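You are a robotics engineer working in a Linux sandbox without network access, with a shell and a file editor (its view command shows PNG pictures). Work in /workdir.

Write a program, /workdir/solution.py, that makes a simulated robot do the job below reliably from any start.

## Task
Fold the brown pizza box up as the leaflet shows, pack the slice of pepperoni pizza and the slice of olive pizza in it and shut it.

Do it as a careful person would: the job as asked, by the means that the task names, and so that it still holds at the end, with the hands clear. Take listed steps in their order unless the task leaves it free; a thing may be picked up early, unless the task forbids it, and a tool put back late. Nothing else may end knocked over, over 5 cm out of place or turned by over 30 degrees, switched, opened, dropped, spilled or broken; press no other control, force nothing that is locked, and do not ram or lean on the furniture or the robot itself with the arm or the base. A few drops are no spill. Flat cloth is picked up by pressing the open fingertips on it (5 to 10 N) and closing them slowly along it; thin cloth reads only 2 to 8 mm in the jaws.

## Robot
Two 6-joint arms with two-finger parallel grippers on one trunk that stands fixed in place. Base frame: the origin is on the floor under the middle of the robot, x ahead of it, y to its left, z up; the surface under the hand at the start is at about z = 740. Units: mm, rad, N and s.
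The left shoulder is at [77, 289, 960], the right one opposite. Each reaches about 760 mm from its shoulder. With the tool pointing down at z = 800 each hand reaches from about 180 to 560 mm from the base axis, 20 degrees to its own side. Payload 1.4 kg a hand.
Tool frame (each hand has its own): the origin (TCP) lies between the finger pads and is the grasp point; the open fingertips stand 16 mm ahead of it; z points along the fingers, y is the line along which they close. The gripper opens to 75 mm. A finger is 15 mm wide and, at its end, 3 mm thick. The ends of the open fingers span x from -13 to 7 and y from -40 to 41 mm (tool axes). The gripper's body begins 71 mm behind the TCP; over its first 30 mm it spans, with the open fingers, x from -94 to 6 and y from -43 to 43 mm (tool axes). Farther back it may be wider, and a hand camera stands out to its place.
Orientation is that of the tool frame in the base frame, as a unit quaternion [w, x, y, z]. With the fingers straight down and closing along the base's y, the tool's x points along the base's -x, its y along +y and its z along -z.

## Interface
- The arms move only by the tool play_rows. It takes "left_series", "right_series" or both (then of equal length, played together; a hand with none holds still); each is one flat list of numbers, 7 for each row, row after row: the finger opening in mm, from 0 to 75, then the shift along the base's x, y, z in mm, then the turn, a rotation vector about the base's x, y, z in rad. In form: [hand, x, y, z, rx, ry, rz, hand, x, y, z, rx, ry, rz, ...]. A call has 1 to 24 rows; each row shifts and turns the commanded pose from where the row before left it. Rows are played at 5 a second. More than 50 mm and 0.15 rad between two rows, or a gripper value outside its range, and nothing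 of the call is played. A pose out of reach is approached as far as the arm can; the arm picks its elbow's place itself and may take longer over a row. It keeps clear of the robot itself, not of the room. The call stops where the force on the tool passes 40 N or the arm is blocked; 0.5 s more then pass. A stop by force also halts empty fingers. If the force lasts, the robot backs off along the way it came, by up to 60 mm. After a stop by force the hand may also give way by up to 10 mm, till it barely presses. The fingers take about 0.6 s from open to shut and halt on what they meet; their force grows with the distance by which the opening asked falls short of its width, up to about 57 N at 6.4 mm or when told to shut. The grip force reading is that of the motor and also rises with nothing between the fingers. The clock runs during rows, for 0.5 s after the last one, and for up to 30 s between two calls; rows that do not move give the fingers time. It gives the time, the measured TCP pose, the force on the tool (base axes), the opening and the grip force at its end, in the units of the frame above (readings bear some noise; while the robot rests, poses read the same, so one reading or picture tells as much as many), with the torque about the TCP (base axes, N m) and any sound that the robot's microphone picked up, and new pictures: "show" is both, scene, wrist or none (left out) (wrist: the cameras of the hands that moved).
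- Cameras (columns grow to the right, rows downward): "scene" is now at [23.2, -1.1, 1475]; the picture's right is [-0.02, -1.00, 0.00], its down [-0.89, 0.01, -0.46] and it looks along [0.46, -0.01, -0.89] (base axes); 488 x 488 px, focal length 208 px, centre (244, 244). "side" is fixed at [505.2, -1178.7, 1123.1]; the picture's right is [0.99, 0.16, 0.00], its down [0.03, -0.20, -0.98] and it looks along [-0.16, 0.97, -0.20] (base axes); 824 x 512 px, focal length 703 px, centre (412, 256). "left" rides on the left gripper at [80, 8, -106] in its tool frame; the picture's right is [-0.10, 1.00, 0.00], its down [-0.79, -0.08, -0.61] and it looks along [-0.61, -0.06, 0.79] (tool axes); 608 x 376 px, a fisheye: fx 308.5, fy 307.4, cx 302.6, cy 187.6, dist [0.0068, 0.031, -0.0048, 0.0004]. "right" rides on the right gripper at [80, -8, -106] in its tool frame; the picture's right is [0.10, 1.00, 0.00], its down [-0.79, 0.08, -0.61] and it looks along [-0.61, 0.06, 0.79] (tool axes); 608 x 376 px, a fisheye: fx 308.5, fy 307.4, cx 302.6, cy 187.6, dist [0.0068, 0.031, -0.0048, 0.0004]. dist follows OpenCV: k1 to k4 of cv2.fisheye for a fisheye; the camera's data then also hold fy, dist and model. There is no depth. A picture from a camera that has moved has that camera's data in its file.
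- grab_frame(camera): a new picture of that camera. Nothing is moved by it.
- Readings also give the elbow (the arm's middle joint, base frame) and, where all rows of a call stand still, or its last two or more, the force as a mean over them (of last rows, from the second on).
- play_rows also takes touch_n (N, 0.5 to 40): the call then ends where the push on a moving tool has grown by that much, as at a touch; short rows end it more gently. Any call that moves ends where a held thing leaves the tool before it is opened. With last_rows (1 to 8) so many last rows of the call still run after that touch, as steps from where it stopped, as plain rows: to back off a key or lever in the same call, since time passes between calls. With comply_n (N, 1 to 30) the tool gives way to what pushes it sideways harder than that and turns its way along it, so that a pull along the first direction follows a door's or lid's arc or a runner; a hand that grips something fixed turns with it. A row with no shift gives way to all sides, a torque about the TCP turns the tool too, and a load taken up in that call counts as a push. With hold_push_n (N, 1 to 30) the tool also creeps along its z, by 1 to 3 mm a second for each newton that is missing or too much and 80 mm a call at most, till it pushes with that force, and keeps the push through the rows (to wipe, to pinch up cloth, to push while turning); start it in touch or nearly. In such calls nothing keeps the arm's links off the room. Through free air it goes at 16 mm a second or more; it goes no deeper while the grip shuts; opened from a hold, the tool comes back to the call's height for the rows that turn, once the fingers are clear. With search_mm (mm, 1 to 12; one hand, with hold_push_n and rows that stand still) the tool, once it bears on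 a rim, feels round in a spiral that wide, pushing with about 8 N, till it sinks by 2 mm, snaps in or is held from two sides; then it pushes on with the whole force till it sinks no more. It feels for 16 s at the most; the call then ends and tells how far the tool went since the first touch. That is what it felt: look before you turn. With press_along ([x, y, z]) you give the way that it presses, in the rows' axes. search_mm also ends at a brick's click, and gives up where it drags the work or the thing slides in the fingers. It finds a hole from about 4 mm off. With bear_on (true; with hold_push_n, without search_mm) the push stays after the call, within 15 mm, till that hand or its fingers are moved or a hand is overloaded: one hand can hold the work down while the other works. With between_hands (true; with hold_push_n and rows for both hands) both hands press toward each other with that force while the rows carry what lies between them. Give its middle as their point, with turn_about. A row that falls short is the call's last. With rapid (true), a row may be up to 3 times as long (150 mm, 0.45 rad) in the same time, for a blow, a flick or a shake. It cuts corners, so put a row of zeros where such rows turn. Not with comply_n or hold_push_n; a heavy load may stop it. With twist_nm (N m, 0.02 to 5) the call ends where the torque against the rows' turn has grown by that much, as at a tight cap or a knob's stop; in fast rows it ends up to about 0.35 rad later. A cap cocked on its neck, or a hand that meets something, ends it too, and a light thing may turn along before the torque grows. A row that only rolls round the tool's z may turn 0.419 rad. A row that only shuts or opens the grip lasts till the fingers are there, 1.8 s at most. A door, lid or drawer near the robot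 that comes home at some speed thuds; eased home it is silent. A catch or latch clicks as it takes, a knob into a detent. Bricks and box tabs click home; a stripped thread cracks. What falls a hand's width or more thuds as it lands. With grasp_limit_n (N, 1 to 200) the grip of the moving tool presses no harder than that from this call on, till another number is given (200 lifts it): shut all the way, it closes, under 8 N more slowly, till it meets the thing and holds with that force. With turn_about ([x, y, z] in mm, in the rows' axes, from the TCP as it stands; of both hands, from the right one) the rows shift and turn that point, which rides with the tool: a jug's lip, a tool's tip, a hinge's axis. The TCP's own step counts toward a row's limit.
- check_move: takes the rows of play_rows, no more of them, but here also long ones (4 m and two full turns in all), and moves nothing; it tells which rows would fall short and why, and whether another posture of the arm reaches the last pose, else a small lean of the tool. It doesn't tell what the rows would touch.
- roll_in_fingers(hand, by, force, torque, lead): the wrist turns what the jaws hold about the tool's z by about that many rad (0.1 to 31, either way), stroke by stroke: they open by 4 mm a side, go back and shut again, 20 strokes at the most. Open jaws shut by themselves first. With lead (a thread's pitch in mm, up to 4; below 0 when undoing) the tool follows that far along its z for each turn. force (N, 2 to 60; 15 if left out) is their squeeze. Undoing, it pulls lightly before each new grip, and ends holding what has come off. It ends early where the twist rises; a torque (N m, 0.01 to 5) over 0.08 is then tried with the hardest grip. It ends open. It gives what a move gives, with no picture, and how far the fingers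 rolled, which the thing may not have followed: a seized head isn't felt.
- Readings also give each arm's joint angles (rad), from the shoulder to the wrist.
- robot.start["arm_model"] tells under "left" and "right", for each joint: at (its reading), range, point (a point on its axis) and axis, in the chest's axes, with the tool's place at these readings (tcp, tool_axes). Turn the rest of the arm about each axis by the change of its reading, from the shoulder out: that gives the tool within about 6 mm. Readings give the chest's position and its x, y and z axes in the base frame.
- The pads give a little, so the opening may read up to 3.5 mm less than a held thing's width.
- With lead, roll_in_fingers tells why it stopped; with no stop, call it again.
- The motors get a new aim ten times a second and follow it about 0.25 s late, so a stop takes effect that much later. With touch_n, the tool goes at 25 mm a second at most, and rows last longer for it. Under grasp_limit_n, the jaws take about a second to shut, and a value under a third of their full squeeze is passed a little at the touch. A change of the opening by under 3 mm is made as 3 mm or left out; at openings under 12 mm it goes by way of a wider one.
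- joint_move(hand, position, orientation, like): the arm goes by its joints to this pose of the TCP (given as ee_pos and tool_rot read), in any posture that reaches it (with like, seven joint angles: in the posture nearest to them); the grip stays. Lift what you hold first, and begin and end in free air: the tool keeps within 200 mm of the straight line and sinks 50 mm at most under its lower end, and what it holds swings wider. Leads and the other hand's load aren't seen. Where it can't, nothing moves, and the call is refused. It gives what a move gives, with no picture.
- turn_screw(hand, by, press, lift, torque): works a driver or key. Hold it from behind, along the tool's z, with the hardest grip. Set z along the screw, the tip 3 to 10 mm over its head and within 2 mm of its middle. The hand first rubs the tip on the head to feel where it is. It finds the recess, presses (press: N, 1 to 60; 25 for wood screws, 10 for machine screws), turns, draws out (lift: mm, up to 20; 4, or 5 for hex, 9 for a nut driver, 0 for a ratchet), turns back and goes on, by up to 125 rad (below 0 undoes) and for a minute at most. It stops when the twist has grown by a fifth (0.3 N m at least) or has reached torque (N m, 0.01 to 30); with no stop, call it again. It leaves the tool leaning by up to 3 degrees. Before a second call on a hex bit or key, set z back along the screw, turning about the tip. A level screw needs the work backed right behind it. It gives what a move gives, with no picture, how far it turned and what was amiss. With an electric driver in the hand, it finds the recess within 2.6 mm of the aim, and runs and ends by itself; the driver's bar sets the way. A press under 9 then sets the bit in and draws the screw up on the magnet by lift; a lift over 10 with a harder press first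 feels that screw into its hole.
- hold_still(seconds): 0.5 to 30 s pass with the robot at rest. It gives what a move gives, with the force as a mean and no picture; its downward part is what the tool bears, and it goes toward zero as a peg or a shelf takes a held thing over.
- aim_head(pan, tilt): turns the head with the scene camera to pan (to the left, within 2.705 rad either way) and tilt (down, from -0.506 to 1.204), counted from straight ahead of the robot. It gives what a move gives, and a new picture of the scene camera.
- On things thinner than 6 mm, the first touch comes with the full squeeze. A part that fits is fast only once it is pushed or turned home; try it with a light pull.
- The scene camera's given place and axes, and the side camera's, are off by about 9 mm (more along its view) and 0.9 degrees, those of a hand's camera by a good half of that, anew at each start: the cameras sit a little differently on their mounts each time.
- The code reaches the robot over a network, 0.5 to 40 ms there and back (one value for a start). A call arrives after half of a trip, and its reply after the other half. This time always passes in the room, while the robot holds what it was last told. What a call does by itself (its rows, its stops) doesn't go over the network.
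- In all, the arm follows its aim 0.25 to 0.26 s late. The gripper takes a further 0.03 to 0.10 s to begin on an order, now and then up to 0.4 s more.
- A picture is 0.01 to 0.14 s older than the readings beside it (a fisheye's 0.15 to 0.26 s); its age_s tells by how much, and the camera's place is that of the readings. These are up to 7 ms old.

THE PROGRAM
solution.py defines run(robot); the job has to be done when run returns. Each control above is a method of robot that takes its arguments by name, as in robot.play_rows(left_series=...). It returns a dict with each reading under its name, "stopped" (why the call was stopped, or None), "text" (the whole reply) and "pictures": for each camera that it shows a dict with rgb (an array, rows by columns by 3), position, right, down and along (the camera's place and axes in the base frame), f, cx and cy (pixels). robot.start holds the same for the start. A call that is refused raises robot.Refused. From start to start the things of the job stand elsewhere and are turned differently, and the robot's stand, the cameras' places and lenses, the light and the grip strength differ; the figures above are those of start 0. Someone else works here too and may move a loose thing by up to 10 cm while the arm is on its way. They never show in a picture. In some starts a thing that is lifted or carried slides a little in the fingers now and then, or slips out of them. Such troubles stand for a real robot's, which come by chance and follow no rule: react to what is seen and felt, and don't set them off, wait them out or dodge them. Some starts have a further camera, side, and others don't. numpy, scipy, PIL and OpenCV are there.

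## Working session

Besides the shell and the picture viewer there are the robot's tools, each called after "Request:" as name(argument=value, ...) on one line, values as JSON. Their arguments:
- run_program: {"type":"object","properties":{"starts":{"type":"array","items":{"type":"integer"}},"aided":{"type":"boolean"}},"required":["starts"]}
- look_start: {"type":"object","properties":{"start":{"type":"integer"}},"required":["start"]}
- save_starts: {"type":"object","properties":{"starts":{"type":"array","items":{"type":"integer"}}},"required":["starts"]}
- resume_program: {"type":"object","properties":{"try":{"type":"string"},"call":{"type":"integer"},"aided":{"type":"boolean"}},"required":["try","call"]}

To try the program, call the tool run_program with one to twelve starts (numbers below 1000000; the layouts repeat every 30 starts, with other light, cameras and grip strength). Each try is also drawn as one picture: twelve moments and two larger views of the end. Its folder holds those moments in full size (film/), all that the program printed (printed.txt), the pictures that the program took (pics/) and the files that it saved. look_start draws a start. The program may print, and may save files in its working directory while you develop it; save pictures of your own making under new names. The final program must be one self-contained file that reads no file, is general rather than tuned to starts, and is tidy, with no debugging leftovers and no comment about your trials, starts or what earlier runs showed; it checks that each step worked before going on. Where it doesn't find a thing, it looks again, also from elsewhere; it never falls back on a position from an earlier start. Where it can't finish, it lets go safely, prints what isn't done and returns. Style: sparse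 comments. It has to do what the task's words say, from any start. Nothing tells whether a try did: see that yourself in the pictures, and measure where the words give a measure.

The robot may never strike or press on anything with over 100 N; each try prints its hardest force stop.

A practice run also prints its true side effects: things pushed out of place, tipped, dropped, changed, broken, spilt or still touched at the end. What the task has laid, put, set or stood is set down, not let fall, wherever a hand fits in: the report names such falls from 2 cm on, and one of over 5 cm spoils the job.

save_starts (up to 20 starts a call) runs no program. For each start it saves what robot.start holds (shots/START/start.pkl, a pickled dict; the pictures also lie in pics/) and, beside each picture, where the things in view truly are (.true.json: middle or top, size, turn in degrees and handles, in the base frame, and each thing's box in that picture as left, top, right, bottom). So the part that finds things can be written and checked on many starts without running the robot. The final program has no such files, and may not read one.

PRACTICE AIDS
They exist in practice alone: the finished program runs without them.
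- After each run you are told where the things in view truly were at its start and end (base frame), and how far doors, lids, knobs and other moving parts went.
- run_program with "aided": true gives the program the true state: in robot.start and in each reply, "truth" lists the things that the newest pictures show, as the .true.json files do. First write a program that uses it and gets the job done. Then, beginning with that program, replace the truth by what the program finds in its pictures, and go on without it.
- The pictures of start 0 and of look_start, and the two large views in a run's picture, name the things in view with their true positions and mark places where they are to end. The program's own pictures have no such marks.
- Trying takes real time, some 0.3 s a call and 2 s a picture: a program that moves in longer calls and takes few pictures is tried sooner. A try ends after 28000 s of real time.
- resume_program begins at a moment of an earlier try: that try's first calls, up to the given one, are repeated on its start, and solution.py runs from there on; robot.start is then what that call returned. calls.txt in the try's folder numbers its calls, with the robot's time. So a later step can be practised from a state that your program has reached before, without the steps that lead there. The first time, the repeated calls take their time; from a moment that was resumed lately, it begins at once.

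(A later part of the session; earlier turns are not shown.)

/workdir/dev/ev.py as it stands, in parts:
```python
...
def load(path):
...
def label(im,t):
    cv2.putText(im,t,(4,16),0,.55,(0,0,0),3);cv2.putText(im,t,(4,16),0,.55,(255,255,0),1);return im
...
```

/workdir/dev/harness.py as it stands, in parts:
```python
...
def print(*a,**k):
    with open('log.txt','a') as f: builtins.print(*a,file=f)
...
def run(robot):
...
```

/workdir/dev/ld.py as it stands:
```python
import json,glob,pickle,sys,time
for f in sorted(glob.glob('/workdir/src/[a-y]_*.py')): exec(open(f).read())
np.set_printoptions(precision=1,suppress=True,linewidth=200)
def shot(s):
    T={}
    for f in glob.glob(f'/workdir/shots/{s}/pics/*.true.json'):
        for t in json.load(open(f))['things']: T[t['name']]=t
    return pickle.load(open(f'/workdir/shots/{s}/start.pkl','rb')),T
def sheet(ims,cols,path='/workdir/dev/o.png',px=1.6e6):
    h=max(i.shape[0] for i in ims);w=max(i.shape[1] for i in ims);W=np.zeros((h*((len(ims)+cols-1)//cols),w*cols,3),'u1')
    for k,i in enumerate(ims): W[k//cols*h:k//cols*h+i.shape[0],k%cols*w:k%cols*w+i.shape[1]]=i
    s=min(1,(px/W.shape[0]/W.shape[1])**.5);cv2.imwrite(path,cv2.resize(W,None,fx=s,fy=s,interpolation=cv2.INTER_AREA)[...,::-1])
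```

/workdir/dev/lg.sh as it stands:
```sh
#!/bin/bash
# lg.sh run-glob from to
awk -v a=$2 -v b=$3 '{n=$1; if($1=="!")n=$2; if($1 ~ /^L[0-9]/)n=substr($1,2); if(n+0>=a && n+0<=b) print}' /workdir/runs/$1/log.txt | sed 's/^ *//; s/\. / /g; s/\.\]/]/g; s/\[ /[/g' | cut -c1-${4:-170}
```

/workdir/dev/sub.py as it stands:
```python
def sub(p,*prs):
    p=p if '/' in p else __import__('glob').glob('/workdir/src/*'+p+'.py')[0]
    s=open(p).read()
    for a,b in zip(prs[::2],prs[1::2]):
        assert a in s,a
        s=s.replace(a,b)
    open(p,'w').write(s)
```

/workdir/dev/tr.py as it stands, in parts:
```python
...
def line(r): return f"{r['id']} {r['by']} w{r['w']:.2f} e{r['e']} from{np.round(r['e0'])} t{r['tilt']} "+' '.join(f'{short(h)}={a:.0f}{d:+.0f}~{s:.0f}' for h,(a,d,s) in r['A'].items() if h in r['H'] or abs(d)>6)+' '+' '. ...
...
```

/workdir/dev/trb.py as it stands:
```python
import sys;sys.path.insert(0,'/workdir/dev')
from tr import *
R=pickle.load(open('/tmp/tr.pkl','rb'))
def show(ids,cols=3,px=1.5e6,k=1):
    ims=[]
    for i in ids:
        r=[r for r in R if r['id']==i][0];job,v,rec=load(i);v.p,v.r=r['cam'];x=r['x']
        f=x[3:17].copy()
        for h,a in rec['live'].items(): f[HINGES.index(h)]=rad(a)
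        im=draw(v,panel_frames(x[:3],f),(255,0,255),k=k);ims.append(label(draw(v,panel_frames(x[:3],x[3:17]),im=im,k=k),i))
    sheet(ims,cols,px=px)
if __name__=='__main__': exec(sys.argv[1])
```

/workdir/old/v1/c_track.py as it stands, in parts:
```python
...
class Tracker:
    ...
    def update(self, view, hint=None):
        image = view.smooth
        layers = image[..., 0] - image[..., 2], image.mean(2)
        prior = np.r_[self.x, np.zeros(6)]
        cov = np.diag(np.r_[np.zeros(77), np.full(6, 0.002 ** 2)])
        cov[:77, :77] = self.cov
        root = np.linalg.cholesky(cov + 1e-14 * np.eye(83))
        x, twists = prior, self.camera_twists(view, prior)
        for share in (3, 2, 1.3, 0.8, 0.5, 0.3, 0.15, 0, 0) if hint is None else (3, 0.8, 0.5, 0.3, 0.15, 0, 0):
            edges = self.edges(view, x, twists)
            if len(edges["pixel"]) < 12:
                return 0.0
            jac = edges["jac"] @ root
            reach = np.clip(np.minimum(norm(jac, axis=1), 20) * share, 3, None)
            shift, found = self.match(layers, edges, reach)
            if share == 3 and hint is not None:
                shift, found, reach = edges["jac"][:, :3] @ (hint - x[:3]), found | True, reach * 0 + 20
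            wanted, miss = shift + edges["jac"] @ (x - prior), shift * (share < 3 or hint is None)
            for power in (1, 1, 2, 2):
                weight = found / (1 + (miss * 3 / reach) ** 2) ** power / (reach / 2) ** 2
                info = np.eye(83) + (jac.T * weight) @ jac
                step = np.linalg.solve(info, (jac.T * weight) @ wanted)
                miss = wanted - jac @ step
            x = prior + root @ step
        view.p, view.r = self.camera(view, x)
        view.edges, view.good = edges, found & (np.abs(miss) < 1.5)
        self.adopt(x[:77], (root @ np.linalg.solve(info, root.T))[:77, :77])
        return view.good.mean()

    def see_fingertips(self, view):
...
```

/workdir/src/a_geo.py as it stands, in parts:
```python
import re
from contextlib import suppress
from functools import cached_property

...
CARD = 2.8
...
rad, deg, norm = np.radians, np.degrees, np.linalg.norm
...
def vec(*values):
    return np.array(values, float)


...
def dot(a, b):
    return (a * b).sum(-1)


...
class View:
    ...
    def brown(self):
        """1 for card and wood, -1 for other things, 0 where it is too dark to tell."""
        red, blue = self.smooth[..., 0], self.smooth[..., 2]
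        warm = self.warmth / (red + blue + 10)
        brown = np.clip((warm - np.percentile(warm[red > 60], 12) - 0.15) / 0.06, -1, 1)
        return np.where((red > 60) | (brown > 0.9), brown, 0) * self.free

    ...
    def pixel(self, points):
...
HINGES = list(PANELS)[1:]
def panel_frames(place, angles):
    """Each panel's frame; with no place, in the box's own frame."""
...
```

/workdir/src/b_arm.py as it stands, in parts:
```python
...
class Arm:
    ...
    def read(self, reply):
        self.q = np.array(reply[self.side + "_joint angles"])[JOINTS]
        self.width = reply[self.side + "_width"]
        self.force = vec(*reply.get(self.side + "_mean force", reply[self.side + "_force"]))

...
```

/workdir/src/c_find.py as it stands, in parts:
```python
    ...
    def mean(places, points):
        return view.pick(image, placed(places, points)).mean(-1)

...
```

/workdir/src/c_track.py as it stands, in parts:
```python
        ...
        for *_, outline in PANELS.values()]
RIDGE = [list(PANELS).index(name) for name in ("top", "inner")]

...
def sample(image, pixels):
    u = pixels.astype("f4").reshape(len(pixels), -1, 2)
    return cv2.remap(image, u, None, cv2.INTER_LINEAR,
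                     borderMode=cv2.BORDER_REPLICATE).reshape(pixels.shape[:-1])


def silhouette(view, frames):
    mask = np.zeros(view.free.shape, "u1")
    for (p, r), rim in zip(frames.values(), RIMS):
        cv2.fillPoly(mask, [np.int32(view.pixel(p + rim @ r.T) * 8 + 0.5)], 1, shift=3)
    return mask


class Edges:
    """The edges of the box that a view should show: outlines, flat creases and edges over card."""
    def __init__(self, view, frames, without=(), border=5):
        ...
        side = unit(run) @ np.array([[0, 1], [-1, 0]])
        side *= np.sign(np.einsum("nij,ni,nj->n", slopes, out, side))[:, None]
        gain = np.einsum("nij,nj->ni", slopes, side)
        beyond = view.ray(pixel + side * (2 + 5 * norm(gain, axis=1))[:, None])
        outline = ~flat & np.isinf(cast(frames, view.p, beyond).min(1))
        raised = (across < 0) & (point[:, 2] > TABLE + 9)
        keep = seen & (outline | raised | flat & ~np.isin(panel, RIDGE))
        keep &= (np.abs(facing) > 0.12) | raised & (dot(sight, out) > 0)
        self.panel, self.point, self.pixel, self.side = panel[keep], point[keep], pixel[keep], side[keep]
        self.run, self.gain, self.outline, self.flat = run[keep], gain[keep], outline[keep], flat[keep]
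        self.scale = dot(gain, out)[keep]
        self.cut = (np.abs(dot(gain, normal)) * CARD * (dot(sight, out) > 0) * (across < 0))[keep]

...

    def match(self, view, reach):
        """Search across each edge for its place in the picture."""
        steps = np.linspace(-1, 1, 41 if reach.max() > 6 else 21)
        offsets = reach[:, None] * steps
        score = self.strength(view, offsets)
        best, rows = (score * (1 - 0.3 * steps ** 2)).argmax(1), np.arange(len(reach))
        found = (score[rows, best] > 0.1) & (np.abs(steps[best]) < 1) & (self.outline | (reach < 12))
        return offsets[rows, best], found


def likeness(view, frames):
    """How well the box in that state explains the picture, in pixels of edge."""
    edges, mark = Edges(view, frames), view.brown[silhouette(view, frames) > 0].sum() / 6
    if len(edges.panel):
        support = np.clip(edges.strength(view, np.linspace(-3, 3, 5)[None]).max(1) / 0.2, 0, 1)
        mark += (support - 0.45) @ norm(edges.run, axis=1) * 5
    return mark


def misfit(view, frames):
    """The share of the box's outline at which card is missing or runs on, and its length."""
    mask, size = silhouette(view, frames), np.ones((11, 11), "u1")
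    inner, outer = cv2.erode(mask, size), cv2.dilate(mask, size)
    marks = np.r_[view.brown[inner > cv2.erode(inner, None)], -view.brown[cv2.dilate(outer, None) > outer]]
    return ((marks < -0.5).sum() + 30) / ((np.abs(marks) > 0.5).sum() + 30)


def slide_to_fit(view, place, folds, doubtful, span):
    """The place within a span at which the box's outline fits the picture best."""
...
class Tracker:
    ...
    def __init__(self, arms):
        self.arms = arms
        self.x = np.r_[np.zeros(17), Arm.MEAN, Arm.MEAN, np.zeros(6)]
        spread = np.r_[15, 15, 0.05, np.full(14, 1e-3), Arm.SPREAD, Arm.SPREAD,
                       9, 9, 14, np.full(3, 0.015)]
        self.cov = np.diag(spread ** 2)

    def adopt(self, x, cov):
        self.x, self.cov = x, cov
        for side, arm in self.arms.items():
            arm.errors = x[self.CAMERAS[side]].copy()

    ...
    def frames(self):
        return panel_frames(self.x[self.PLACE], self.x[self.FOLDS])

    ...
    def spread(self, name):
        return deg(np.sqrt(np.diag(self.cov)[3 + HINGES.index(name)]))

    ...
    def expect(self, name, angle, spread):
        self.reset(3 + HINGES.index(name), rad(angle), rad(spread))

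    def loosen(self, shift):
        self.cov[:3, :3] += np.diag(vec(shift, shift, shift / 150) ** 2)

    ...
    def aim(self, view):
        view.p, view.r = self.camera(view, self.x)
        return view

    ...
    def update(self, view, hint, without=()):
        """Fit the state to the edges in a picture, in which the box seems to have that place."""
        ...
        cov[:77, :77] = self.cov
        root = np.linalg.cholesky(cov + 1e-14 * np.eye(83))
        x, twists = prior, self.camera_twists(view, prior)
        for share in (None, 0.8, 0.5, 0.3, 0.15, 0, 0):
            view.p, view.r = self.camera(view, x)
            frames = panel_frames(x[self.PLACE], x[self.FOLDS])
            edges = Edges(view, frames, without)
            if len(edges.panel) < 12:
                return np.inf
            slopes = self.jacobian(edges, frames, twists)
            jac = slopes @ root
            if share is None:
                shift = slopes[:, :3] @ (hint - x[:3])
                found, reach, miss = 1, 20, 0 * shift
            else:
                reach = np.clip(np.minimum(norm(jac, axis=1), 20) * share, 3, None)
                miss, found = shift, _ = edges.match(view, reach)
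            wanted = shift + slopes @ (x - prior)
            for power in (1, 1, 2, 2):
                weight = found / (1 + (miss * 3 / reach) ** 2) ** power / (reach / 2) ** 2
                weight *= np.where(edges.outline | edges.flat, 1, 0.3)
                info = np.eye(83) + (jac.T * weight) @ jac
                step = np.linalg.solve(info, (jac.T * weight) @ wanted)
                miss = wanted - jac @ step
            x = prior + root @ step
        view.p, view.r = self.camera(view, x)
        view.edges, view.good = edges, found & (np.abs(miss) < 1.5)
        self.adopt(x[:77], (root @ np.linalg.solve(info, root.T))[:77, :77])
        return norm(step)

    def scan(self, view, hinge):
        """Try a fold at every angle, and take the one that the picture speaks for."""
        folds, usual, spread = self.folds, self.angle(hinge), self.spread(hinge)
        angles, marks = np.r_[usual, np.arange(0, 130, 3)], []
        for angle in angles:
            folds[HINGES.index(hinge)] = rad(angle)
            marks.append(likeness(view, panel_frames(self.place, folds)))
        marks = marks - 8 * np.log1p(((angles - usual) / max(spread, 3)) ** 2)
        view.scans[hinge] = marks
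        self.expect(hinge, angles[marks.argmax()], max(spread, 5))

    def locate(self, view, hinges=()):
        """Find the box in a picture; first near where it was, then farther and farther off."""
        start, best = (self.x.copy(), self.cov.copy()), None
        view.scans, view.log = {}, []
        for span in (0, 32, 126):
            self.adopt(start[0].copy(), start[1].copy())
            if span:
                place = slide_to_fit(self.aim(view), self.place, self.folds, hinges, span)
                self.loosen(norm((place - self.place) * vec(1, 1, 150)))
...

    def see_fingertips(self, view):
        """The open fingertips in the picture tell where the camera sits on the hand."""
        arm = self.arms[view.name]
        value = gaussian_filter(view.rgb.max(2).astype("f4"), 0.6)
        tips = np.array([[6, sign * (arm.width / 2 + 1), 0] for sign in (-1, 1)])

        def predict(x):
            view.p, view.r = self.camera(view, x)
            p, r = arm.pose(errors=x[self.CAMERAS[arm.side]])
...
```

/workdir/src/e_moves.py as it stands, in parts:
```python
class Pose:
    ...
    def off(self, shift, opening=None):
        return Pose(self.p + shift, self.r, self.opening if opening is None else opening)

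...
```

View /workdir/dev/o.png

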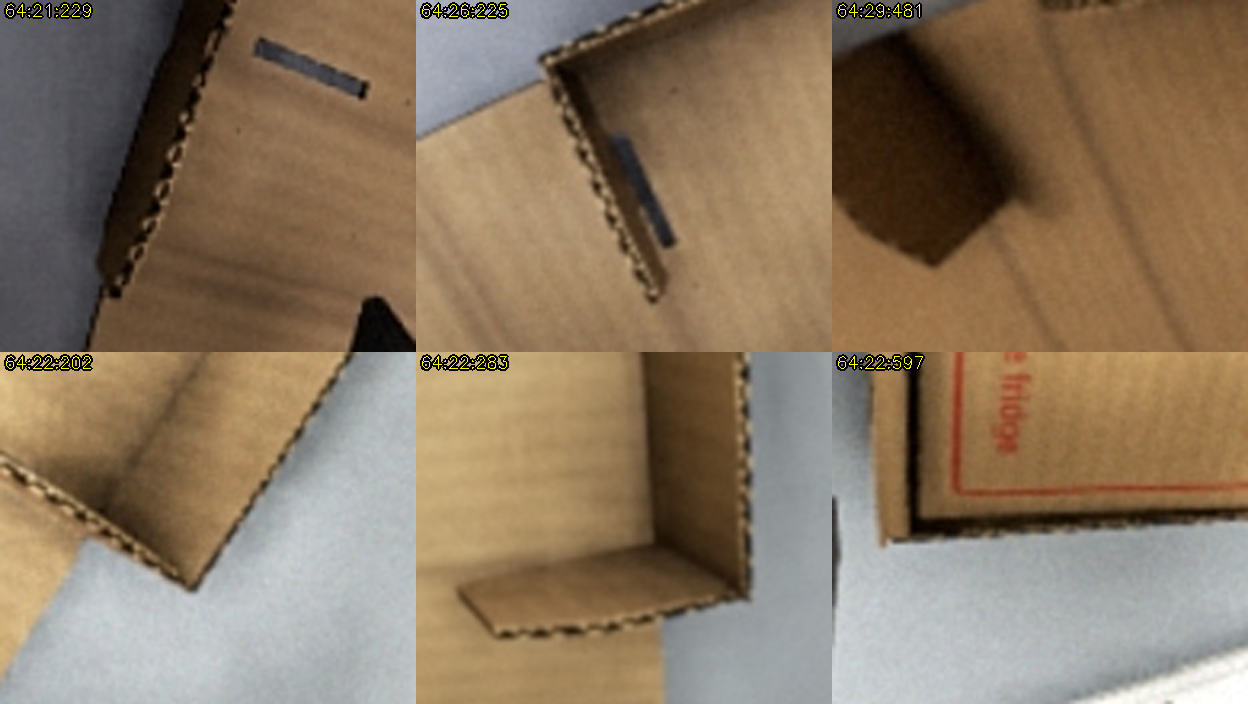

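```bash
cd /workdir && python3 - <<'EOF'
s=open('src/c_track.py').read()
a=s.index('        self.panel, self.point, self.pixel');b=s.index('    def match(self, view, reach)')
s=s[:a]+'''        cut = np.abs(dot(gain, normal)) * CARD * (dot(sight, out) > 0) * (across < 0)
        kind = np.select([flat, raised & (cut > 2) & (np.abs(way[:, 1]) > 0.7), outline],
                         [GROOVE, FLUTES, OUTLINE], STEP)
        self.panel, self.point, self.pixel, self.side = panel[keep], point[keep], pixel[keep], side[keep]
        self.run, self.gain, self.outline, self.kind = run[keep], gain[keep], outline[keep], kind[keep]
        self.wide = np.where(flat, np.maximum(4 * dot(gain, out), 2), cut)[keep]

    def strength(self, view, offsets):
        """How much the picture looks like each edge at some offsets across it."""
        def at(image, shift, along=(-1.7, 0, 1.7)):
            moved = (offsets[own] + np.reshape(shift, (-1, 1)))[..., None] * self.side[own, None]
            return np.array([sample(image, (self.pixel + self.run * by)[own, None] + moved) for by in along])

        def light(shift):
            return at(view.light, shift).mean(0)

        def warmth(shift):
            return at(view.warmth, shift).mean(0)

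        marks = np.zeros(offsets.shape)
        for kind in set(self.kind):
            own = self.kind == kind
            wide = self.wide[own]
            if kind == OUTLINE:
                marks[own] = (warmth(-1) - warmth(1)) / (light(-3) + 20) * (light(4 + wide) > 55)
                continue
            if kind == GROOVE:
                middle = (light(0) + light(wide / 4) + light(-wide / 4)) / 3
                change = 4 * (np.minimum(light(-wide), light(wide)) - middle)
            elif kind == FLUTES:
                band = np.array([at(view.light, wide * share, range(-4, 5)) for share in (0.2, 0.5, 0.8)])
                middle, change = band.mean((0, 1)), 1.5 * band.std(1).mean(0)
            else:
                middle, change = light(0), np.abs(light(-1) - light(1))
            marks[own] = change / (middle + 20) * (warmth(wide / 3 - 1) > 0.25 * middle)
        return marks

'''+s[b:]
a=s.index('def likeness');b=s.index('def misfit')
s=s[:a]+'''def likeness(view, frames, grooves=True):
    """How well the box in that state explains the picture, in pixels of edge."""
    edges = Edges(view, frames)
    offsets = np.tile(np.linspace(-2.5, 2.5, 5), (len(edges.kind), 1))
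    support = np.clip(edges.strength(view, offsets).max(1) / 0.2, 0, 1) - 0.5
    lengths = 5 * norm(edges.run, axis=1) * (grooves | (edges.kind != GROOVE))
    return support @ lengths + view.brown[silhouette(view, frames) > 0].sum() / 6


'''+s[b:]
a=s.index('    def locate(');b=s.index('    def see_fingertips')
s=s[:a]+'''    def explain(self, view, span, hinges):
        """Search a span for the box, then for its doubtful folds, and fit all to the edges."""
        if span:
            place = slide_to_fit(self.aim(view), self.place, self.folds, hinges, span)
            self.loosen(norm((place - self.place) * vec(1, 1, 150)))
            self.x[:3] = place
        place, before = self.place, (self.x.copy(), self.cov.copy())
        if hinges:
            self.update(view, place, hinges)
            place, angles = self.place, [self.scan(view, hinge) for hinge in hinges]
            self.adopt(*before)
            for hinge, angle in zip(hinges, angles):
                self.expect(hinge, angle, max(self.spread(hinge), 6))
        return self.update(view, place)

    def locate(self, view, hinges=()):
        """Find the box in a picture; first near where it was, then farther and farther off."""
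        start, best = (self.x, self.cov), (-np.inf,)
        view.scans, view.log = {}, []
        for span in (0, 32, 126):
            self.adopt(start[0].copy(), start[1].copy())
            share = self.explain(view, span, hinges)
            mark, wrong = likeness(view, self.frames()) - 30 * bool(span), misfit(view, self.frames())
            view.log.append((round(mark), round(wrong, 2), round(share, 2)))
            if mark > best[0]:
                best = mark, share - 2 * wrong, self.x, self.cov, view.p, view.r
            if best[1] > (0.55 if span else 0.75):
                break
        view.p, view.r = best[4:]
        self.adopt(*best[2:4])
        return best[1]

'''+s[b:]
open('src/c_track.py','w').write(s)
exec(open('dev/sub.py').read())
sub('track','RIDGE = [','OUTLINE, GROOVE, FLUTES, STEP = range(4)\nRIDGE = [',
'(self.outline | (reach < 12))','((self.kind == OUTLINE) | (reach < 12))',
'np.where(edges.outline | edges.flat, 1, 0.3)','np.where(edges.kind == STEP, 0.3, 1)',
'                return np.inf\n','                return 0.0\n','        return norm(step)\n','        return view.good.mean()\n',
'marks.append(likeness(view, panel_frames(self.place, folds)))','marks.append(likeness(view, panel_frames(self.place, folds), False))',
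'''        self.expect(hinge, angles[marks.argmax()], max(spread, 5))
''','''        self.expect(hinge, angles[marks.argmax()], spread)
        return self.angle(hinge)
''')
EOF
python3 dev/tr.py '064*' | head -1; cat > dev/tr2.txt <<'EOF'
for kind in ('side','wing','flap','front ear','back ear','back','front','lid'):
  D=np.array([r['A'][h] for r in R for h in r['H'] if h in r['A'] and (h==kind or h[0]==kind)])
  if not len(D): continue
  print(kind,end=': ')
  for a,b in ((-5,5),(5,25),(25,45),(45,65),(65,80),(80,130)):
    d=D[(D[:,0]>=a)&(D[:,0]<b),1]
    if len(d): print(f'{a}-{b} n{len(d)}',np.round(np.percentile(d,[0,15,50,85,100])).astype(int),end='; ')
  print()
print('w',np.round(100*np.percentile([r['w'] for r in R],[0,2,5,10,25,50,90])))
for r in R:
  if np.abs(r['e']*vec(1,1,2)).max()>6.5 or any(abs(r['A'][h][1])>10 for h in r['H'] if h in r['A']) or r['w']<.4: print(line(r)[:200])
EOF
python3 dev/trb.py "$(cat dev/tr2.txt)"
```

```text
507 bad 50 time 0.5277873243806708
side: -5-5 n17 [-4 -2  0  1  3]; 5-25 n24 [-13  -9  -4   0  13]; 25-45 n33 [-10  -6  -2   0   5]; 45-65 n12 [-3 -3 -2  0  0]; 65-80 n103 [-5 -2 -1  0  1]; 
wing: -5-5 n14 [-6  0  1  3  6]; 5-25 n18 [-9 -4  0  1  2]; 25-45 n15 [-16  -6  -2   0   0]; 45-65 n2 [-3 -3 -3 -2 -2]; 65-80 n3 [-3 -3 -2 -1 -1]; 80-130 n16 [-4 -3 -1  0  1]; 
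flap: -5-5 n7 [-5 -3  0  0  1]; 5-25 n7 [-2 -1  0  2  4]; 25-45 n7 [-3 -2 -1  0  1]; 45-65 n10 [-3 -2 -1 -1  0]; 
front ear: -5-5 n15 [-1  0  0  1  1]; 25-45 n2 [0 0 0 1 1]; 80-130 n16 [ 0  1  2  3 10]; 
back ear: -5-5 n14 [0 0 0 0 1]; 80-130 n14 [0 0 0 1 1]; 
back: -5-5 n12 [ 2  4 12 15 17]; 25-45 n6 [-1  0  0  1  1]; 
front: 80-130 n14 [-2 -1  1  3 41]; 
lid: 45-65 n3 [0 0 0 0 0]; 80-130 n3 [-6 -6 -5 -4 -4]; 
w [-51.  -1.  42.  53.  64.  77.  88.]
64:0:57 crease/look w0.68 e[-0.7 -0.7  0.2] from[2. 1. 0.] t0 s+=8+13~12 11940/0.03/0.73 11776/0.07/0.5
64:0:77 crease/look w0.54 e[-1.7 -1.7  0.2] from[10.  4.  1.] t0 s+=33-10~3 11020/0.29/0.16 11790/0.06/0.66 11785/0.06/0.67
64:0:290 pinch/look w0.32 e[ 1.3  3.2 -0.3] from[ 2.  4. -0.] t0  8922/0.08/0.47 8901/0.07/0.58 8899/0.07/0.59
64:0:317 roll_front/look w-0.37 e[-0.4 -2.7 -0.3] from[ 2. -3. -1.] t0 front=90-2~6 be-=71-8~1 10727/0.26/0.15 10057/0.34/0.19 10057/0.34/0.19
64:0:547 raise_back/look w0.26 e[-1.1  1.1 -0. ] from[-0.  2. -1.] t0 back=-1+91~3 9774/0.12/0.51 9454/0.29/0.33 2060/0.44/0.19
64:0:567 raise_back/look w-0.25 e[-21.9  -2.   -0.1] from[-1.  4. -1.] t0 back=-0+91~3 9513/0.32/0.23 9612/0.26/0.27 1045/0.48/0.07
64:0:593 raise_back/look w-0.02 e[-1.6  2.8  0.2] from[-0.  4.  0.] t0 back=-0+91~2 9650/0.18/0.33 9510/0.29/0.33 1226/0.46/0.11
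64:0:598 raise_back/inspect w0.58 e[ 0.6  2.2 -0.3] from[-0.  3.  0.] t0 back=-0+11~2 11740/0.01/0.61 11722/0.01/0.62
64:15:122 crease/look w0.83 e[-2.6  0.3  0.5] from[-0. -2.  0.] t0 s-=14-12~1 13910/0.02/0.87
64:15:358 roll_front/look w-0.51 e[-22.8 -63.4 -15.7] from[12. -6. -2.] t0 front=87+2~6 10380/0.49/0.06 11007/0.34/0.17 10123/0.38/0.1
64:15:364 pinch/look w0.36 e[-3.1 -1.7  0.2] from[-1. -0.  0.] t0 top=58-9~4 s+=78-6~1 fe+=109-20~4 10925/0.09/0.54 10913/0.09/0.54 10912/0.09/0.55
64:15:373 roll_front/look w0.12 e[  2.7 -10.1   1. ] from[-2.  0. -0.] t0 top=73-15~1 fe+=89+20~2 6873/0.1/0.25 6920/0.16/0.44 5866/0.26/0.33
64:15:427 crease/look w0.69 e[-6.4  0.6 -0.4] from[17. 15. -4.] t0 w+=30-16~5 6483/0.36/0.06 8713/0.05/0.79
64:2:141 crease/look w0.82 e[-2.8 -1.4  0.1] from[-1.  1.  0.] t0 s-=15-13~1 13343/0.03/0.87
64:2:227 fold_ear/inspect w0.78 e[-0.8 -0.6 -0.2] from[-3. -1. -0.] t0 s+=68-1~1 fe+=87+10~1 6236/0.04/0.86
64:21:356 roll_front/look w-0.34 e[  7.1 -60.5  -9.3] from[12. -1. -1.] t0 front=87+2~6 11033/0.47/0.07 11368/0.28/0.22 10896/0.32/0.22
64:22:288 pinch/look w0.38 e[-0.6  0.1  0.1] from[-0.  1.  0.] t0  9357/0.05/0.48 9321/0.06/0.55 9327/0.06/0.55
64:22:313 roll_front/look w-0.48 e[ -4.1 -11.    0.6] from[ 4. -4. -1.] t0 front=89+6~5 10148/0.5/0.05 11189/0.29/0.09 11165/0.25/0.07
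64:22:319 pinch/look w-0.20 e[-1.1 -0.4 -0.5] from[-0.  1. -0.] t0 top=63-16~4 s+=81-6~1 fe+=107-17~4 8709/0.27/0.34 8073/0.29/0.25 8079/0.29/0.26
64:26:308 roll_front/look w-0.39 e[-13.4 -18.4  -4.8] from[  5. -10.  -2.] t0 front=86+3~6 9827/0.5/0.09 10506/0.34/0.18 10915/0.27/0.15
64:26:314 pinch/look w0.21 e[-1.7 -2.2  0.6] from[-0.  0.  0.] t0 top=58-14~4 fe+=110-19~4 8919/0.13/0.47 8894/0.13/0.49 8897/0.13/0.48
64:26:323 roll_front/look w0.32 e[-1.3  1.3 -0.6] from[ 1. -0. -0.] t0 top=78-20~1 fe+=89+20~2 be+=58+29~1 6907/0.14/0.6 6851/0.13/0.56 6848/0.1/0.51
64:26:526 raise_back/inspect w0.46 e[-1.1 -2.1 -0. ] from[0. 0. 0.] t0 back=-0+13~2 lid=22-16~2 11778/0.08/0.61 11726/0.08/0.6 11728/0.08/0.6
64:29:310 roll_front/look w-0.46 e[-12.2 -21.6  -2.4] from[ 0. -4.  0.] t0 front=90-0~6 10221/0.51/0.06 10599/0.3/0.14 10597/0.3/0.13
64:29:316 pinch/look w0.37 e[-2.4 -0.9 -0.1] from[-0.  0. -0.] t0 top=62-12~4 s+=81-6~0 fe+=105-15~4 8230/0.19/0.42 8210/0.19/0.43 8455/0.06/0.5
64:29:396 crease/look w0.93 e[-6.8  2.   0. ] from[ 6.  1. -2.] t0 w+=34-6~2 8568/0.26/0.2 9715/0.02/0.98
64:29:511 raise_back/look w0.36 e[-3.8  1.1  0.5] from[-3.  2.  0.] t0 back=-0+89~2 lid=20-11~4 8510/0.08/0.52 8478/0.08/0.51 8478/0.08/0.5
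64:29:516 raise_back/inspect w0.62 e[-1.9  1.3  0.1] from[-3.  1.  0.] t0 back=-0+14~3 lid=20-19~4 10005/0.02/0.65 9974/0.02/0.66
64:29:541 raise_back/inspect w0.51 e[-0.9  0.3  0. ] from[-0. -0. -0.] t0 back=-0+16~3 lid=23-21~4 9809/0.05/0.6 9778/0.05/0.6 9789/0.04/0.6
64:29:559 raise_back/look w0.29 e[-2.9 -0.4  0.7] from[0. 2. 0.] t0 back=-0+91~3 8668/0.25/0.37 8780/0.08/0.45 8789/0.08/0.46
64:29:564 raise_back/inspect w0.51 e[-1.   0.5  0.1] from[0. 2. 0.] t0 back=-0+17~3 lid=23-22~4 9833/0.04/0.6 9813/0.04/0.59 9823/0.04/0.59
64:8:293 roll_front/look w-0.50 e[-14.3 -27.5  -4.7] from[ 8. -7. -0.] t0 front=87+41~3 10666/0.45/0.06 10850/0.32/0.14 9149/0.41/0.13
64:8:299 pinch/look w0.27 e[-3.3 -2.2  0.3] from[-1.  1.  0.] t0 top=57-7~4 fe+=105-15~4 be-=53-22~2 8790/0.14/0.55 8741/0.16/0.56 8735/0.16/0.56
64:8:306 roll_front/look w-0.51 e[-2.9 -4.9 -0.2] from[-2. -2.  1.] t0 front=84+7~1 top=74-18~1 fe+=90+15~2 be+=22+65~1 6646/0.32/0.13 5323/0.25/0.29 4533/0.29/0.17
64:8:483 raise_back/inspect w0.59 e[ 0.4 -2.9 -0.2] from[ 2. -1. -1.] t0 back=-0+12~2 9652/0.02/0.63 9620/0.02/0.61
64:8:509 raise_back/inspect w0.57 e[ 0.3 -3.5 -0.6] from[ 3. -3. -1.] t0 back=-0+13~3 9965/0.02/0.6 9936/0.02/0.61
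64:8:534 raise_back/inspect w0.57 e[-1.1 -3.6 -0.6] from[ 1. -1. -1.] t0 back=-0+13~3 9666/0.02/0.58 9692/0.02/0.61
```

```bash
cd /workdir && python3 - <<'EOF'
s=open('src/c_track.py').read()
a=s.index('    def explain(');b=s.index('    def see_fingertips')
s=s[:a]+'''    def explain(self, view, place, hinges):
        """Starting from a place, search for the doubtful folds, and fit all to the edges."""
        self.loosen(norm((place - self.place) * vec(1, 1, 150)))
        self.x[:3], before = place, (np.r_[place, self.x[3:]], self.cov.copy())
        if hinges:
            self.update(view, place, hinges)
            place, angles = self.place, [self.scan(view, hinge) for hinge in hinges]
            self.adopt(*before)
            for hinge, angle in zip(hinges, angles):
                self.expect(hinge, angle, max(self.spread(hinge), 6))
        panels, good = self.update(view, place)
        missed = [hinge for i, hinge in enumerate(HINGES, 1) if hinge not in self.fixed
                  and 4 + good[panels == i].sum() < 0.55 * (panels == i).sum()]
        quality = good.sum() / (len(good) + 5) - 2 * misfit(view, self.frames())
        view.log.append((round(likeness(view, self.frames())), round(quality, 2), ",".join(map(short, missed))))
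        return Fit(likeness(view, self.frames()), quality, self.x, self.cov, missed)

    def locate(self, view, hinges=()):
        """Find the box in a picture, first near where it was; tells how well that went."""
        for i, hinge in enumerate(HINGES, 3):
            self.cov[i, i] += rad(0.3 + (self.x[i] > 0.1)) ** 2 * (hinge not in self.fixed)
        start = self.x, self.cov
        view.scans, view.log = {}, []

        def attempt(best, span, hinges):
            self.adopt(start[0].copy(), start[1].copy())
            place = best.x[:3] if best else self.place
            if span:
                place = slide_to_fit(self.aim(view), self.place, self.folds, hinges, span)
            fit = self.explain(view, place, hinges)
            return best if best and best.mark + 30 + span > fit.mark else fit

        best = attempt(None, 0, hinges)
        for span, enough in ((32, 0.75), (126, 0.5)):
            if best.quality < enough:
                best = attempt(best, span, hinges)
        if set(best.missed) - set(hinges):
            best = attempt(best, 0, [hinge for hinge in HINGES if hinge in (*hinges, *best.missed)])
        self.adopt(*(best[2:4] if best.quality > 0.3 else start))
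        self.aim(view)
        return best.quality

'''+s[b:]
open('src/c_track.py','w').write(s)
exec(open('dev/sub.py').read())
sub('track','RIDGE = [','Fit = namedtuple("Fit", "mark quality x cov missed")\nRIDGE = [',
'                return 0.0\n','                return edges.panel, edges.panel < 0\n','        return view.good.mean()\n','        return edges.panel, found & (np.abs(miss) < 1.5)\n',
'        view.edges, view.good = edges, found & (np.abs(miss) < 1.5)\n','',
'        self.arms = arms\n','        self.arms, self.fixed = arms, set()\n')
sub('geo','import re\n','import re\nfrom collections import namedtuple\n')
EOF
python3 dev/tr.py '064*' | head -1; python3 dev/trb.py "$(cat dev/tr2.txt)" | grep -v "roll_front/look.*front=.*~4 \|raise_back/look.*back=-"
```

```text
507 bad 44 time 0.7996422777416173
side: -5-5 n17 [-4 -2  0  1  3]; 5-25 n24 [-13 -10  -3   2  13]; 25-45 n33 [-10  -6  -3   0   5]; 45-65 n12 [-3 -3 -2  0  0]; 65-80 n103 [-4 -2 -1  0  1]; 
wing: -5-5 n14 [-7  0  1  2  5]; 5-25 n18 [-8 -4 -1  1  3]; 25-45 n15 [-13  -6  -2  -1   0]; 45-65 n2 [-3 -2 -2 -2 -2]; 65-80 n3 [-3 -3 -1 -1 -1]; 80-130 n16 [-3 -3 -1  0  0]; 
flap: -5-5 n7 [-5 -2  0  0  1]; 5-25 n7 [-1 -1  1  2  4]; 25-45 n7 [-2 -2 -1  1  1]; 45-65 n10 [-3 -2 -1 -1  1]; 
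front ear: -5-5 n15 [-1 -1  0  1  1]; 25-45 n2 [0 0 0 1 1]; 80-130 n16 [ 0  1  2  3 10]; 
back ear: -5-5 n14 [-1  0  0  0  1]; 80-130 n14 [0 0 0 0 1]; 
back: -5-5 n12 [ 2  3  7 13 13]; 25-45 n6 [-1  0  0  1  1]; 
front: 80-130 n14 [-2 -1  0  2  3]; 
lid: 45-65 n3 [-1 -1  0  0  1]; 80-130 n3 [-6 -6 -5 -4 -4]; 
w [-31.  28.  44.  53.  66.  75.  86.]
64:0:57 crease/look w0.65 e[-0.6 -0.7  0.2] from[2. 1. 0.] t0 s+=8+13~12 11938/0.65/ 11900/0.53/
64:0:77 crease/look w0.53 e[-1.7 -1.7  0.2] from[10.  4.  1.] t0 s+=33-10~3 11019/-0.42/s+,fe+,s- 11818/0.53/
64:0:290 pinch/look w0.40 e[ 1.2  2.6 -0.4] from[ 2.  4. -0.] t0  8946/0.4/front,s- 8930/0.42/front,back,s- 8928/0.4/front,s- 8936/0.41/front,s-
64:15:122 crease/look w0.79 e[-2.5  0.2  0.5] from[-0. -2.  0.] t0 s-=14-12~1 13921/0.79/fe- 13946/0.82/
64:15:373 roll_front/look w0.34 e[ -2.3 -12.8   2.2] from[-2.  0. -0.] t0 top=73-64~3 fe+=89+20~2 6890/0.07/top,inner,lid,flap,w+,s- 6998/0.1/top,inner,back,lid,be- 5771/-0.18/top,back,lid,be+,s-,be- 
64:2:141 crease/look w0.77 e[-2.5 -1.6  0.1] from[-1.  1.  0.] t0 s-=15-13~1 13341/0.77/fe- 13370/0.81/
64:2:227 fold_ear/inspect w0.75 e[-0.9 -0.7 -0.3] from[-3. -1. -0.] t0 s+=68-1~1 fe+=87+10~1 6237/0.75/
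64:22:319 pinch/look w0.28 e[-0.4  0.8 -0.2] from[-0.  1. -0.] t0 top=63-17~6 s+=81-6~1 fe+=107-17~4 8740/-0.16/inner,s+,fe+,be+ 8106/-0.35/inner,back,s+,be+,fe-,be- 8123/-0.33/inner,back,s+,be+,fe-,b
64:26:314 pinch/look w0.32 e[-1.  -2.4  0.4] from[-0.  0.  0.] t0 top=58-13~5 inner=13-14~5 fe+=110-19~4 8947/0.22/inner,be+ 9010/0.28/inner,be+ 9003/0.27/inner,be+ 9052/0.32/inner,fe+,be+
64:29:66 crease/look w0.73 e[-0.2  0.  -0.4] from[ 3.  2. -0.] t0 s+=24-11~4 12685/0.73/s+ 12588/0.71/s+
64:29:444 crease/look w0.75 e[-6.8  1.5 -0.2] from[-3.  2.  0.] t0 w-=21+0~3 9961/0.75/
64:29:516 raise_back/inspect w0.67 e[-1.1  1.3  0.2] from[-3.  1.  0.] t0 inner=91+38~2 back=-0+10~3 lid=20-14~4 10020/0.6/inner,lid,w+ 10188/0.63/inner,lid,w+ 10301/0.67/lid,w+
64:29:564 raise_back/inspect w0.68 e[-1.1  0.7  0.1] from[0. 2. 0.] t0 inner=93+37~2 back=-0+13~3 lid=23-17~4 9864/0.49/inner,lid,w+ 9886/0.6/inner,w+ 9883/0.6/inner,w+ 10166/0.68/lid
64:8:299 pinch/look w0.37 e[-3.6 -2.8  0.5] from[-1.  1.  0.] t0 top=57-7~4 fe+=105+7~4 be+=90-88~1 be-=53-22~2 8796/0.28/fe+,be+ 8772/0.24/fe+,be+ 8767/0.24/be+ 8829/0.37/
64:8:355 crease/look w0.69 e[-3.3 -2.8 -0.3] from[25.  7. -2.] t0 inner=88+10~2 w+=25-13~4 7979/-0.62/back,w+,w- 9809/0.69/
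64:8:483 raise_back/inspect w0.60 e[ 0.5 -2.4 -0.2] from[ 2. -1. -1.] t0 back=-0+12~2 9676/0.6/lid,s+,w- 9657/0.58/lid,s+,w- 9678/0.62/lid,s+,w-
64:8:509 raise_back/inspect w0.56 e[ 0.5 -3.  -0.6] from[ 3. -3. -1.] t0 back=-0+13~3 9976/0.56/lid,s+,w- 9971/0.55/lid,s+,w- 10001/0.57/lid,s+,w-
64:8:534 raise_back/inspect w0.60 e[-0.3 -2.5 -0.6] from[ 1. -1. -1.] t0 back=-0+13~3 9772/0.6/lid,s+,w- 9755/0.6/lid,s+,w- 9760/0.59/lid,s+,w-
```

```bash
cd /workdir && python3 dev/trb.py "show('64:22:319 64:15:373 64:0:290 64:8:299 64:26:314 64:8:306'.split(),px=1.4e6)"; dev/lg.sh 064_start22 288 332 150
```

```text
L288 l ok e[-1.5  0.3 -0 ] 
289 pinch:1638 l[-97 33 64] lag[1.5 -2.9 1.9] w44.6 g0.1 F[-0 1 -0] |  396 77 742 0.0 0
290 pinch:1638 l[-96 32 66] lag[-0.5 -1.5 -0.6] w44.6 g0.1 F[1 1 -1] |  396 77 742 0.0 0
291 pinch:1640 l[-94 32 7] lag[3.2 -2.2 1.4] w44.6 g0.0 F[-0 -0 1] |  396 77 742 0.0 0
292 pinch:1640 l[-92 31 8] lag[0.9 0.5 -0.7] w44.6 g0.1 F[1 1 -0] |  396 77 742 0.0 0
293 clench:955 l[-85 29 10] lag[-1 0.6 -1.6] w2.4 g38.7 F[-1 -0 1] | s-=89 397 76 742 0.0 0
294 pinch:1644 l[-85 30 10] lag[-1.3 0 -1.6] w2.4 g31.3 F[-1 0 0] |  397 76 742 -1.0 0
295 inspect:1556 r[1 -118 107] lag[0.5 -2.9 3.7] w74.9 g0.1 F[-2 -2 -1] |  397 76 742 -1.0 0
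296 inspect:1556 r[1 -117 108] lag[0.6 -3.9 3.3] w74.9 g0.0 F[-2 -2 -0] |  397 76 742 -1.0 0
L297 r ok e[-0.3  4.1  0.3] 
298 roll_front:1757 l[-85 27 30] lag[-3.4 0.4 -1.6] w2.4 g30.9 F[-1 -0 -1] | s-=84 399 75 753 -1.0 5
299 roll_front:1757 l[-88 29 30] lag[-1.2 -1.1 -1.9] w2.4 g31.2 F[1 -0 -1] |  396 77 753 -1.0 6
300 roll_front:1757 l[-87 28 31] lag[-1.3 0.4 -2.1] w2.4 g30.5 F[-1 0 -0] |  397 76 753 -1.0 6
301 roll_front:1757 l[-87 28 29] lag[-1.1 0.6 -0.7] w2.4 g31.4 F[-1 1 1] |  397 76 753 -1.0 5
302 roll_front:1758 r[-27 -216 51] lag[3.3 3.6 4.1] w0.0 g31.8 F[1 -0 -0] |  397 76 753 -1.0 5
303 clench:955 r[-21 -212 55] lag[-2 0.1 -0.1] w0.0 g31.6 F[1 0 -1] |  397 76 753 -1.0 5
304 roll_front:1762 r[-22 -207 10] lag[0.3 3.2 -1.4] w0.0 g31.9 F[0 -0 0] |  397 76 753 -1.0 5
305 roll_front:1762 r[-25 -206 7] lag[2.6 2 0.9] w0.0 g32.4 F[-1 -0 2] |  397 76 753 -1.0 5
306 roll_front:1762 r[-23 -206 8] lag[1.4 1.9 1 ] w0.0 g31.5 F[-1 -1 1] |  397 76 753 -1.0 5
307 roll_front:1762 r[-20 -204 8] lag[-1 0.7 0.2] w0.0 g31.9 F[-1 0 -0] |  397 76 753 -1.0 5
308 roll_front:1762 r[-23 -200 4] lag[0.4 0.4 0.7] w0.0 g31.9 F[-1 0 2] |  397 76 753 -1.0 5
309 roll_front:1764 r[-19 -191 5] lag[-2.6 2.7 1.6] w0.0 g31.7 F[-1 -2 1] |  398 79 751 0.0 5
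310 roll_front:1769 l[-96 37 4] lag[8.2 -8.4 0.1] w2.4 g31.0 F[-3 6 33] r[-21 -89 92] lag[-1 2.1 -4.3] w0.0 g32.2 F[-0 -2 1] | front=85 top=8 inner=6 
311 roll_front:1769 r[-22 -83 89] lag[0.4 -4.1 -1.2] w0.0 g31.7 F[-2 -3 1] | front=89 393 84 741 1.0 0
312 roll_front:1773 l[-96 37 4] lag[7.8 -8.2 0.1] w2.4 g30.8 F[-3 7 33] |  393 84 741 1.0 0
L313 l NO e[2.6 -5.4 -1.5] front=89-1 BAD
314 roll_front:1780 l[-91 33 4] lag[7.1 -7.1 0.4] w2.4 g25.8 F[-3 7 31] r[-22 -81 53] lag[-0 2.8 3.4] w48.5 g0.0 F[-2 -5 4] | front=91 top=49 inner=13
315 roll_front:1783 l[-89 32 7] lag[5.3 -5.8 -2.2] w2.4 g25.8 F[-3 6 23] r[-21 -81 48] lag[-0.6 4.6 7.5] w45.6 g1.4 F[-1 -2 6] | top=58 s+=80 fe+=106 
316 roll_front:1785 l[-80 69 53] lag[-3.3 -1.7 0.8] w35.5 g0.0 F[0 -0 -1] | top=61 fe-=99 394 83 741 1.0 0
317 pinch:1634 l[92 31 68] lag[1.1 -1 5.2] w45.4 g0.1 F[-2 1 -1] | s-=86 fe-=95 394 83 741 1.0 0
318 pinch:1635 l[92 31 68] lag[1 -1.8 5.6] w45.4 g0.1 F[-2 0 0] | top=63 394 83 741 1.0 0
L319 l NO e[-1.3 -0.5 -0.3] top=63-16 inner=12+4 s+=81-6 fe+=107-17 fe-=95-5 
320 pinch:1638 l[88 33 61] lag[1.9 -0.9 4.6] w45.4 g0.0 F[0 -0 1] |  394 83 741 1.0 0
321 pinch:1638 l[90 34 60] lag[-0.1 -1.4 4.6] w45.4 g0.0 F[3 -0 0] |  394 83 741 1.0 0
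322 pinch:1638 l[91 33 67] lag[-1.6 -1.1 -2.6] w45.4 g0.1 F[2 -1 -2] |  394 83 741 1.0 0
323 pinch:1638 l[91 34 67] lag[-0.8 -1.8 -1 ] w45.4 g0.1 F[1 -0 -0] |  394 83 741 1.0 0
324 pinch:1640 l[87 31 8] lag[1.1 -1.3 0.2] w45.4 g0.0 F[0 1 0] |  394 83 741 1.0 0
325 pinch:1640 l[88 31 8] lag[0.1 -0.7 0.3] w45.4 g0.1 F[0 0 1] |  394 83 741 1.0 0
326 clench:955 l[86 30 9] lag[0.4 0.4 -1 ] w2.4 g23.3 F[2 0 0] | top=68 s+=90 fe+=90 394 83 742 0.0 0
327 pinch:1644 l[86 30 9] lag[0.4 0.4 -1 ] w2.4 g30.1 F[1 -0 0] | front=90 inner=11 394 83 742 0.0 0
328 roll_front:1791 l[83 31 5] lag[3.4 -1.4 -1.5] w2.4 g30.5 F[-1 4 26] r[-20 -80 44] lag[-1.2 5.6 11 ] w45.6 g1.7 F[-1 -1 4] | top=70 394 83 741 0.0 
L329 r ok e[-0.8  2.5 -0.1] top=70-7 fe+=90+17 
! 330 stopped in row 24 (right hand): the held thing left the tool; the commanded pose is now the measured one
330 roll_front:1795 r[-21 -72 28] lag[-0.6 -9.9 -16.8] w45.4 g2.6 F[-1 -1 4] | top=92 inner=25 fe+=95 s-=91 395 83 741 0.0 0
```

View /workdir/dev/o.png

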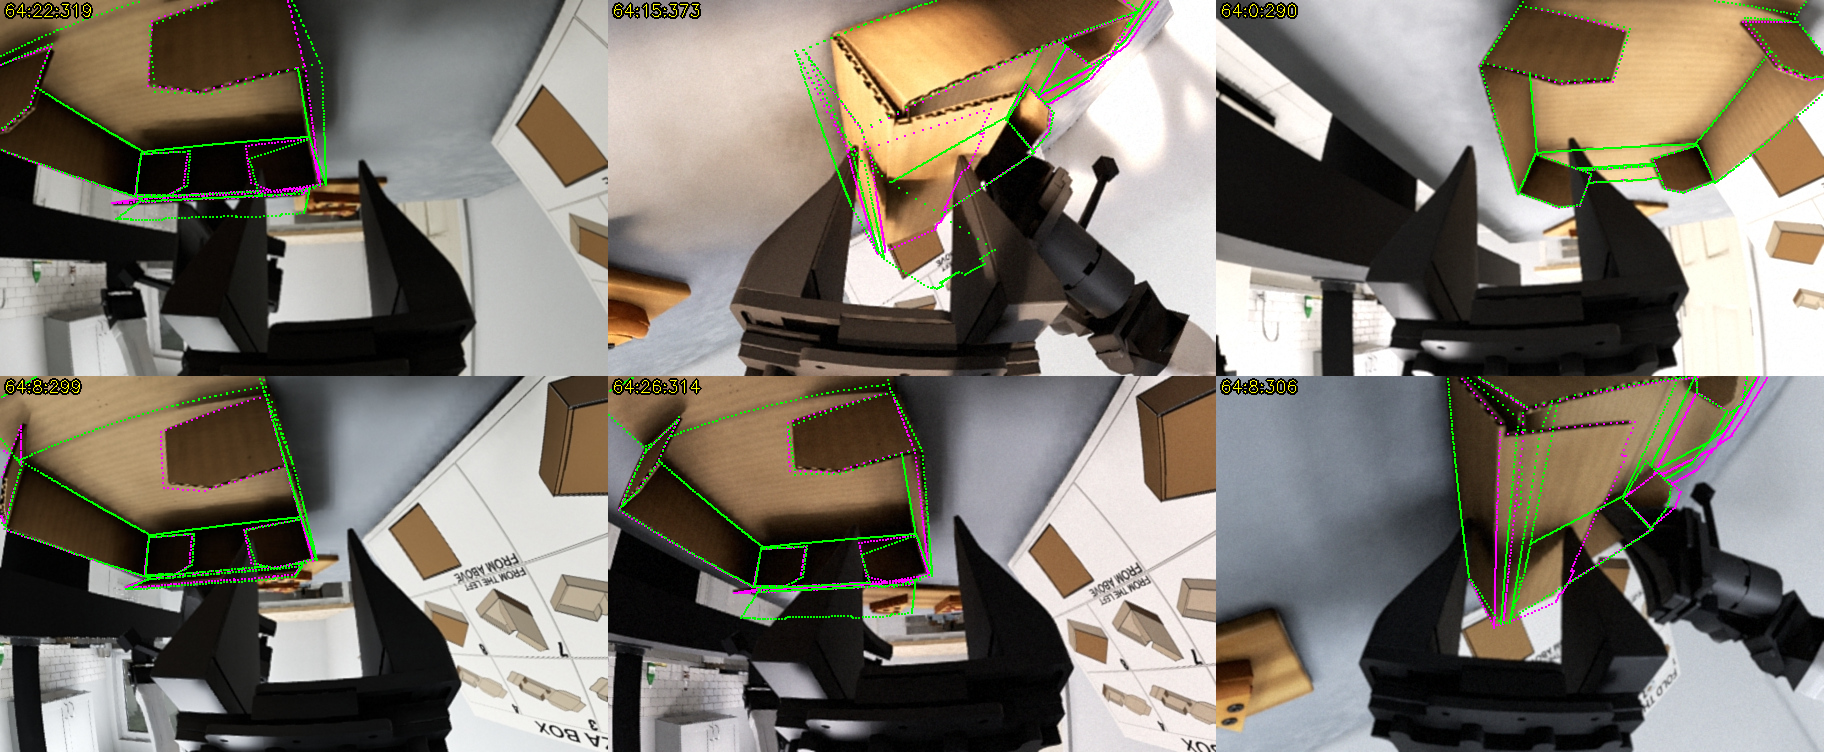

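```bash
cd /workdir && cat > /tmp/a.py <<'EOF'
exec(open('/workdir/dev/ev.py').read())
for run in sorted(glob.glob('/workdir/runs/06[24]*')):
    last={}
    for p in sorted(glob.glob(run+'/v/*.pkl')):
        r=pickle.load(open(p,'rb'))
        for k,t in r['T'].items():
            if 'centre' not in t or (k=='brown pizza box' and r['n']>55): continue
            c=np.array(t['centre'])
            if k in last and norm(c-last[k][0])>4 and not any('pack' in b for b in r['by']): print(run[-10:],k,last[k],c,r['n'],r['by'][-2])
            last[k]=c,r['n']
print(list(last))
ims=[]
for i in ('64:15:590','64:21:584','64:21:633'):
    job,v,rec=load(i);ims.append(label(v.rgb.copy(),i))
sheet(ims,3,px=.5e6)
EOF
python3 /tmp/a.py; cat runs/064_start15/printed.txt | head; grep -il "someone\|moved by" runs/*/*.txt | head -3
```

```text
64_start21 brown pizza box (array([496., 246., 741.]), 43) [455. 244. 742.] 53 carry
['brown pizza box', 'slice of pepperoni pizza', 'slice of olive pizza', 'wooden serving board', 'pizza box leaflet']
```

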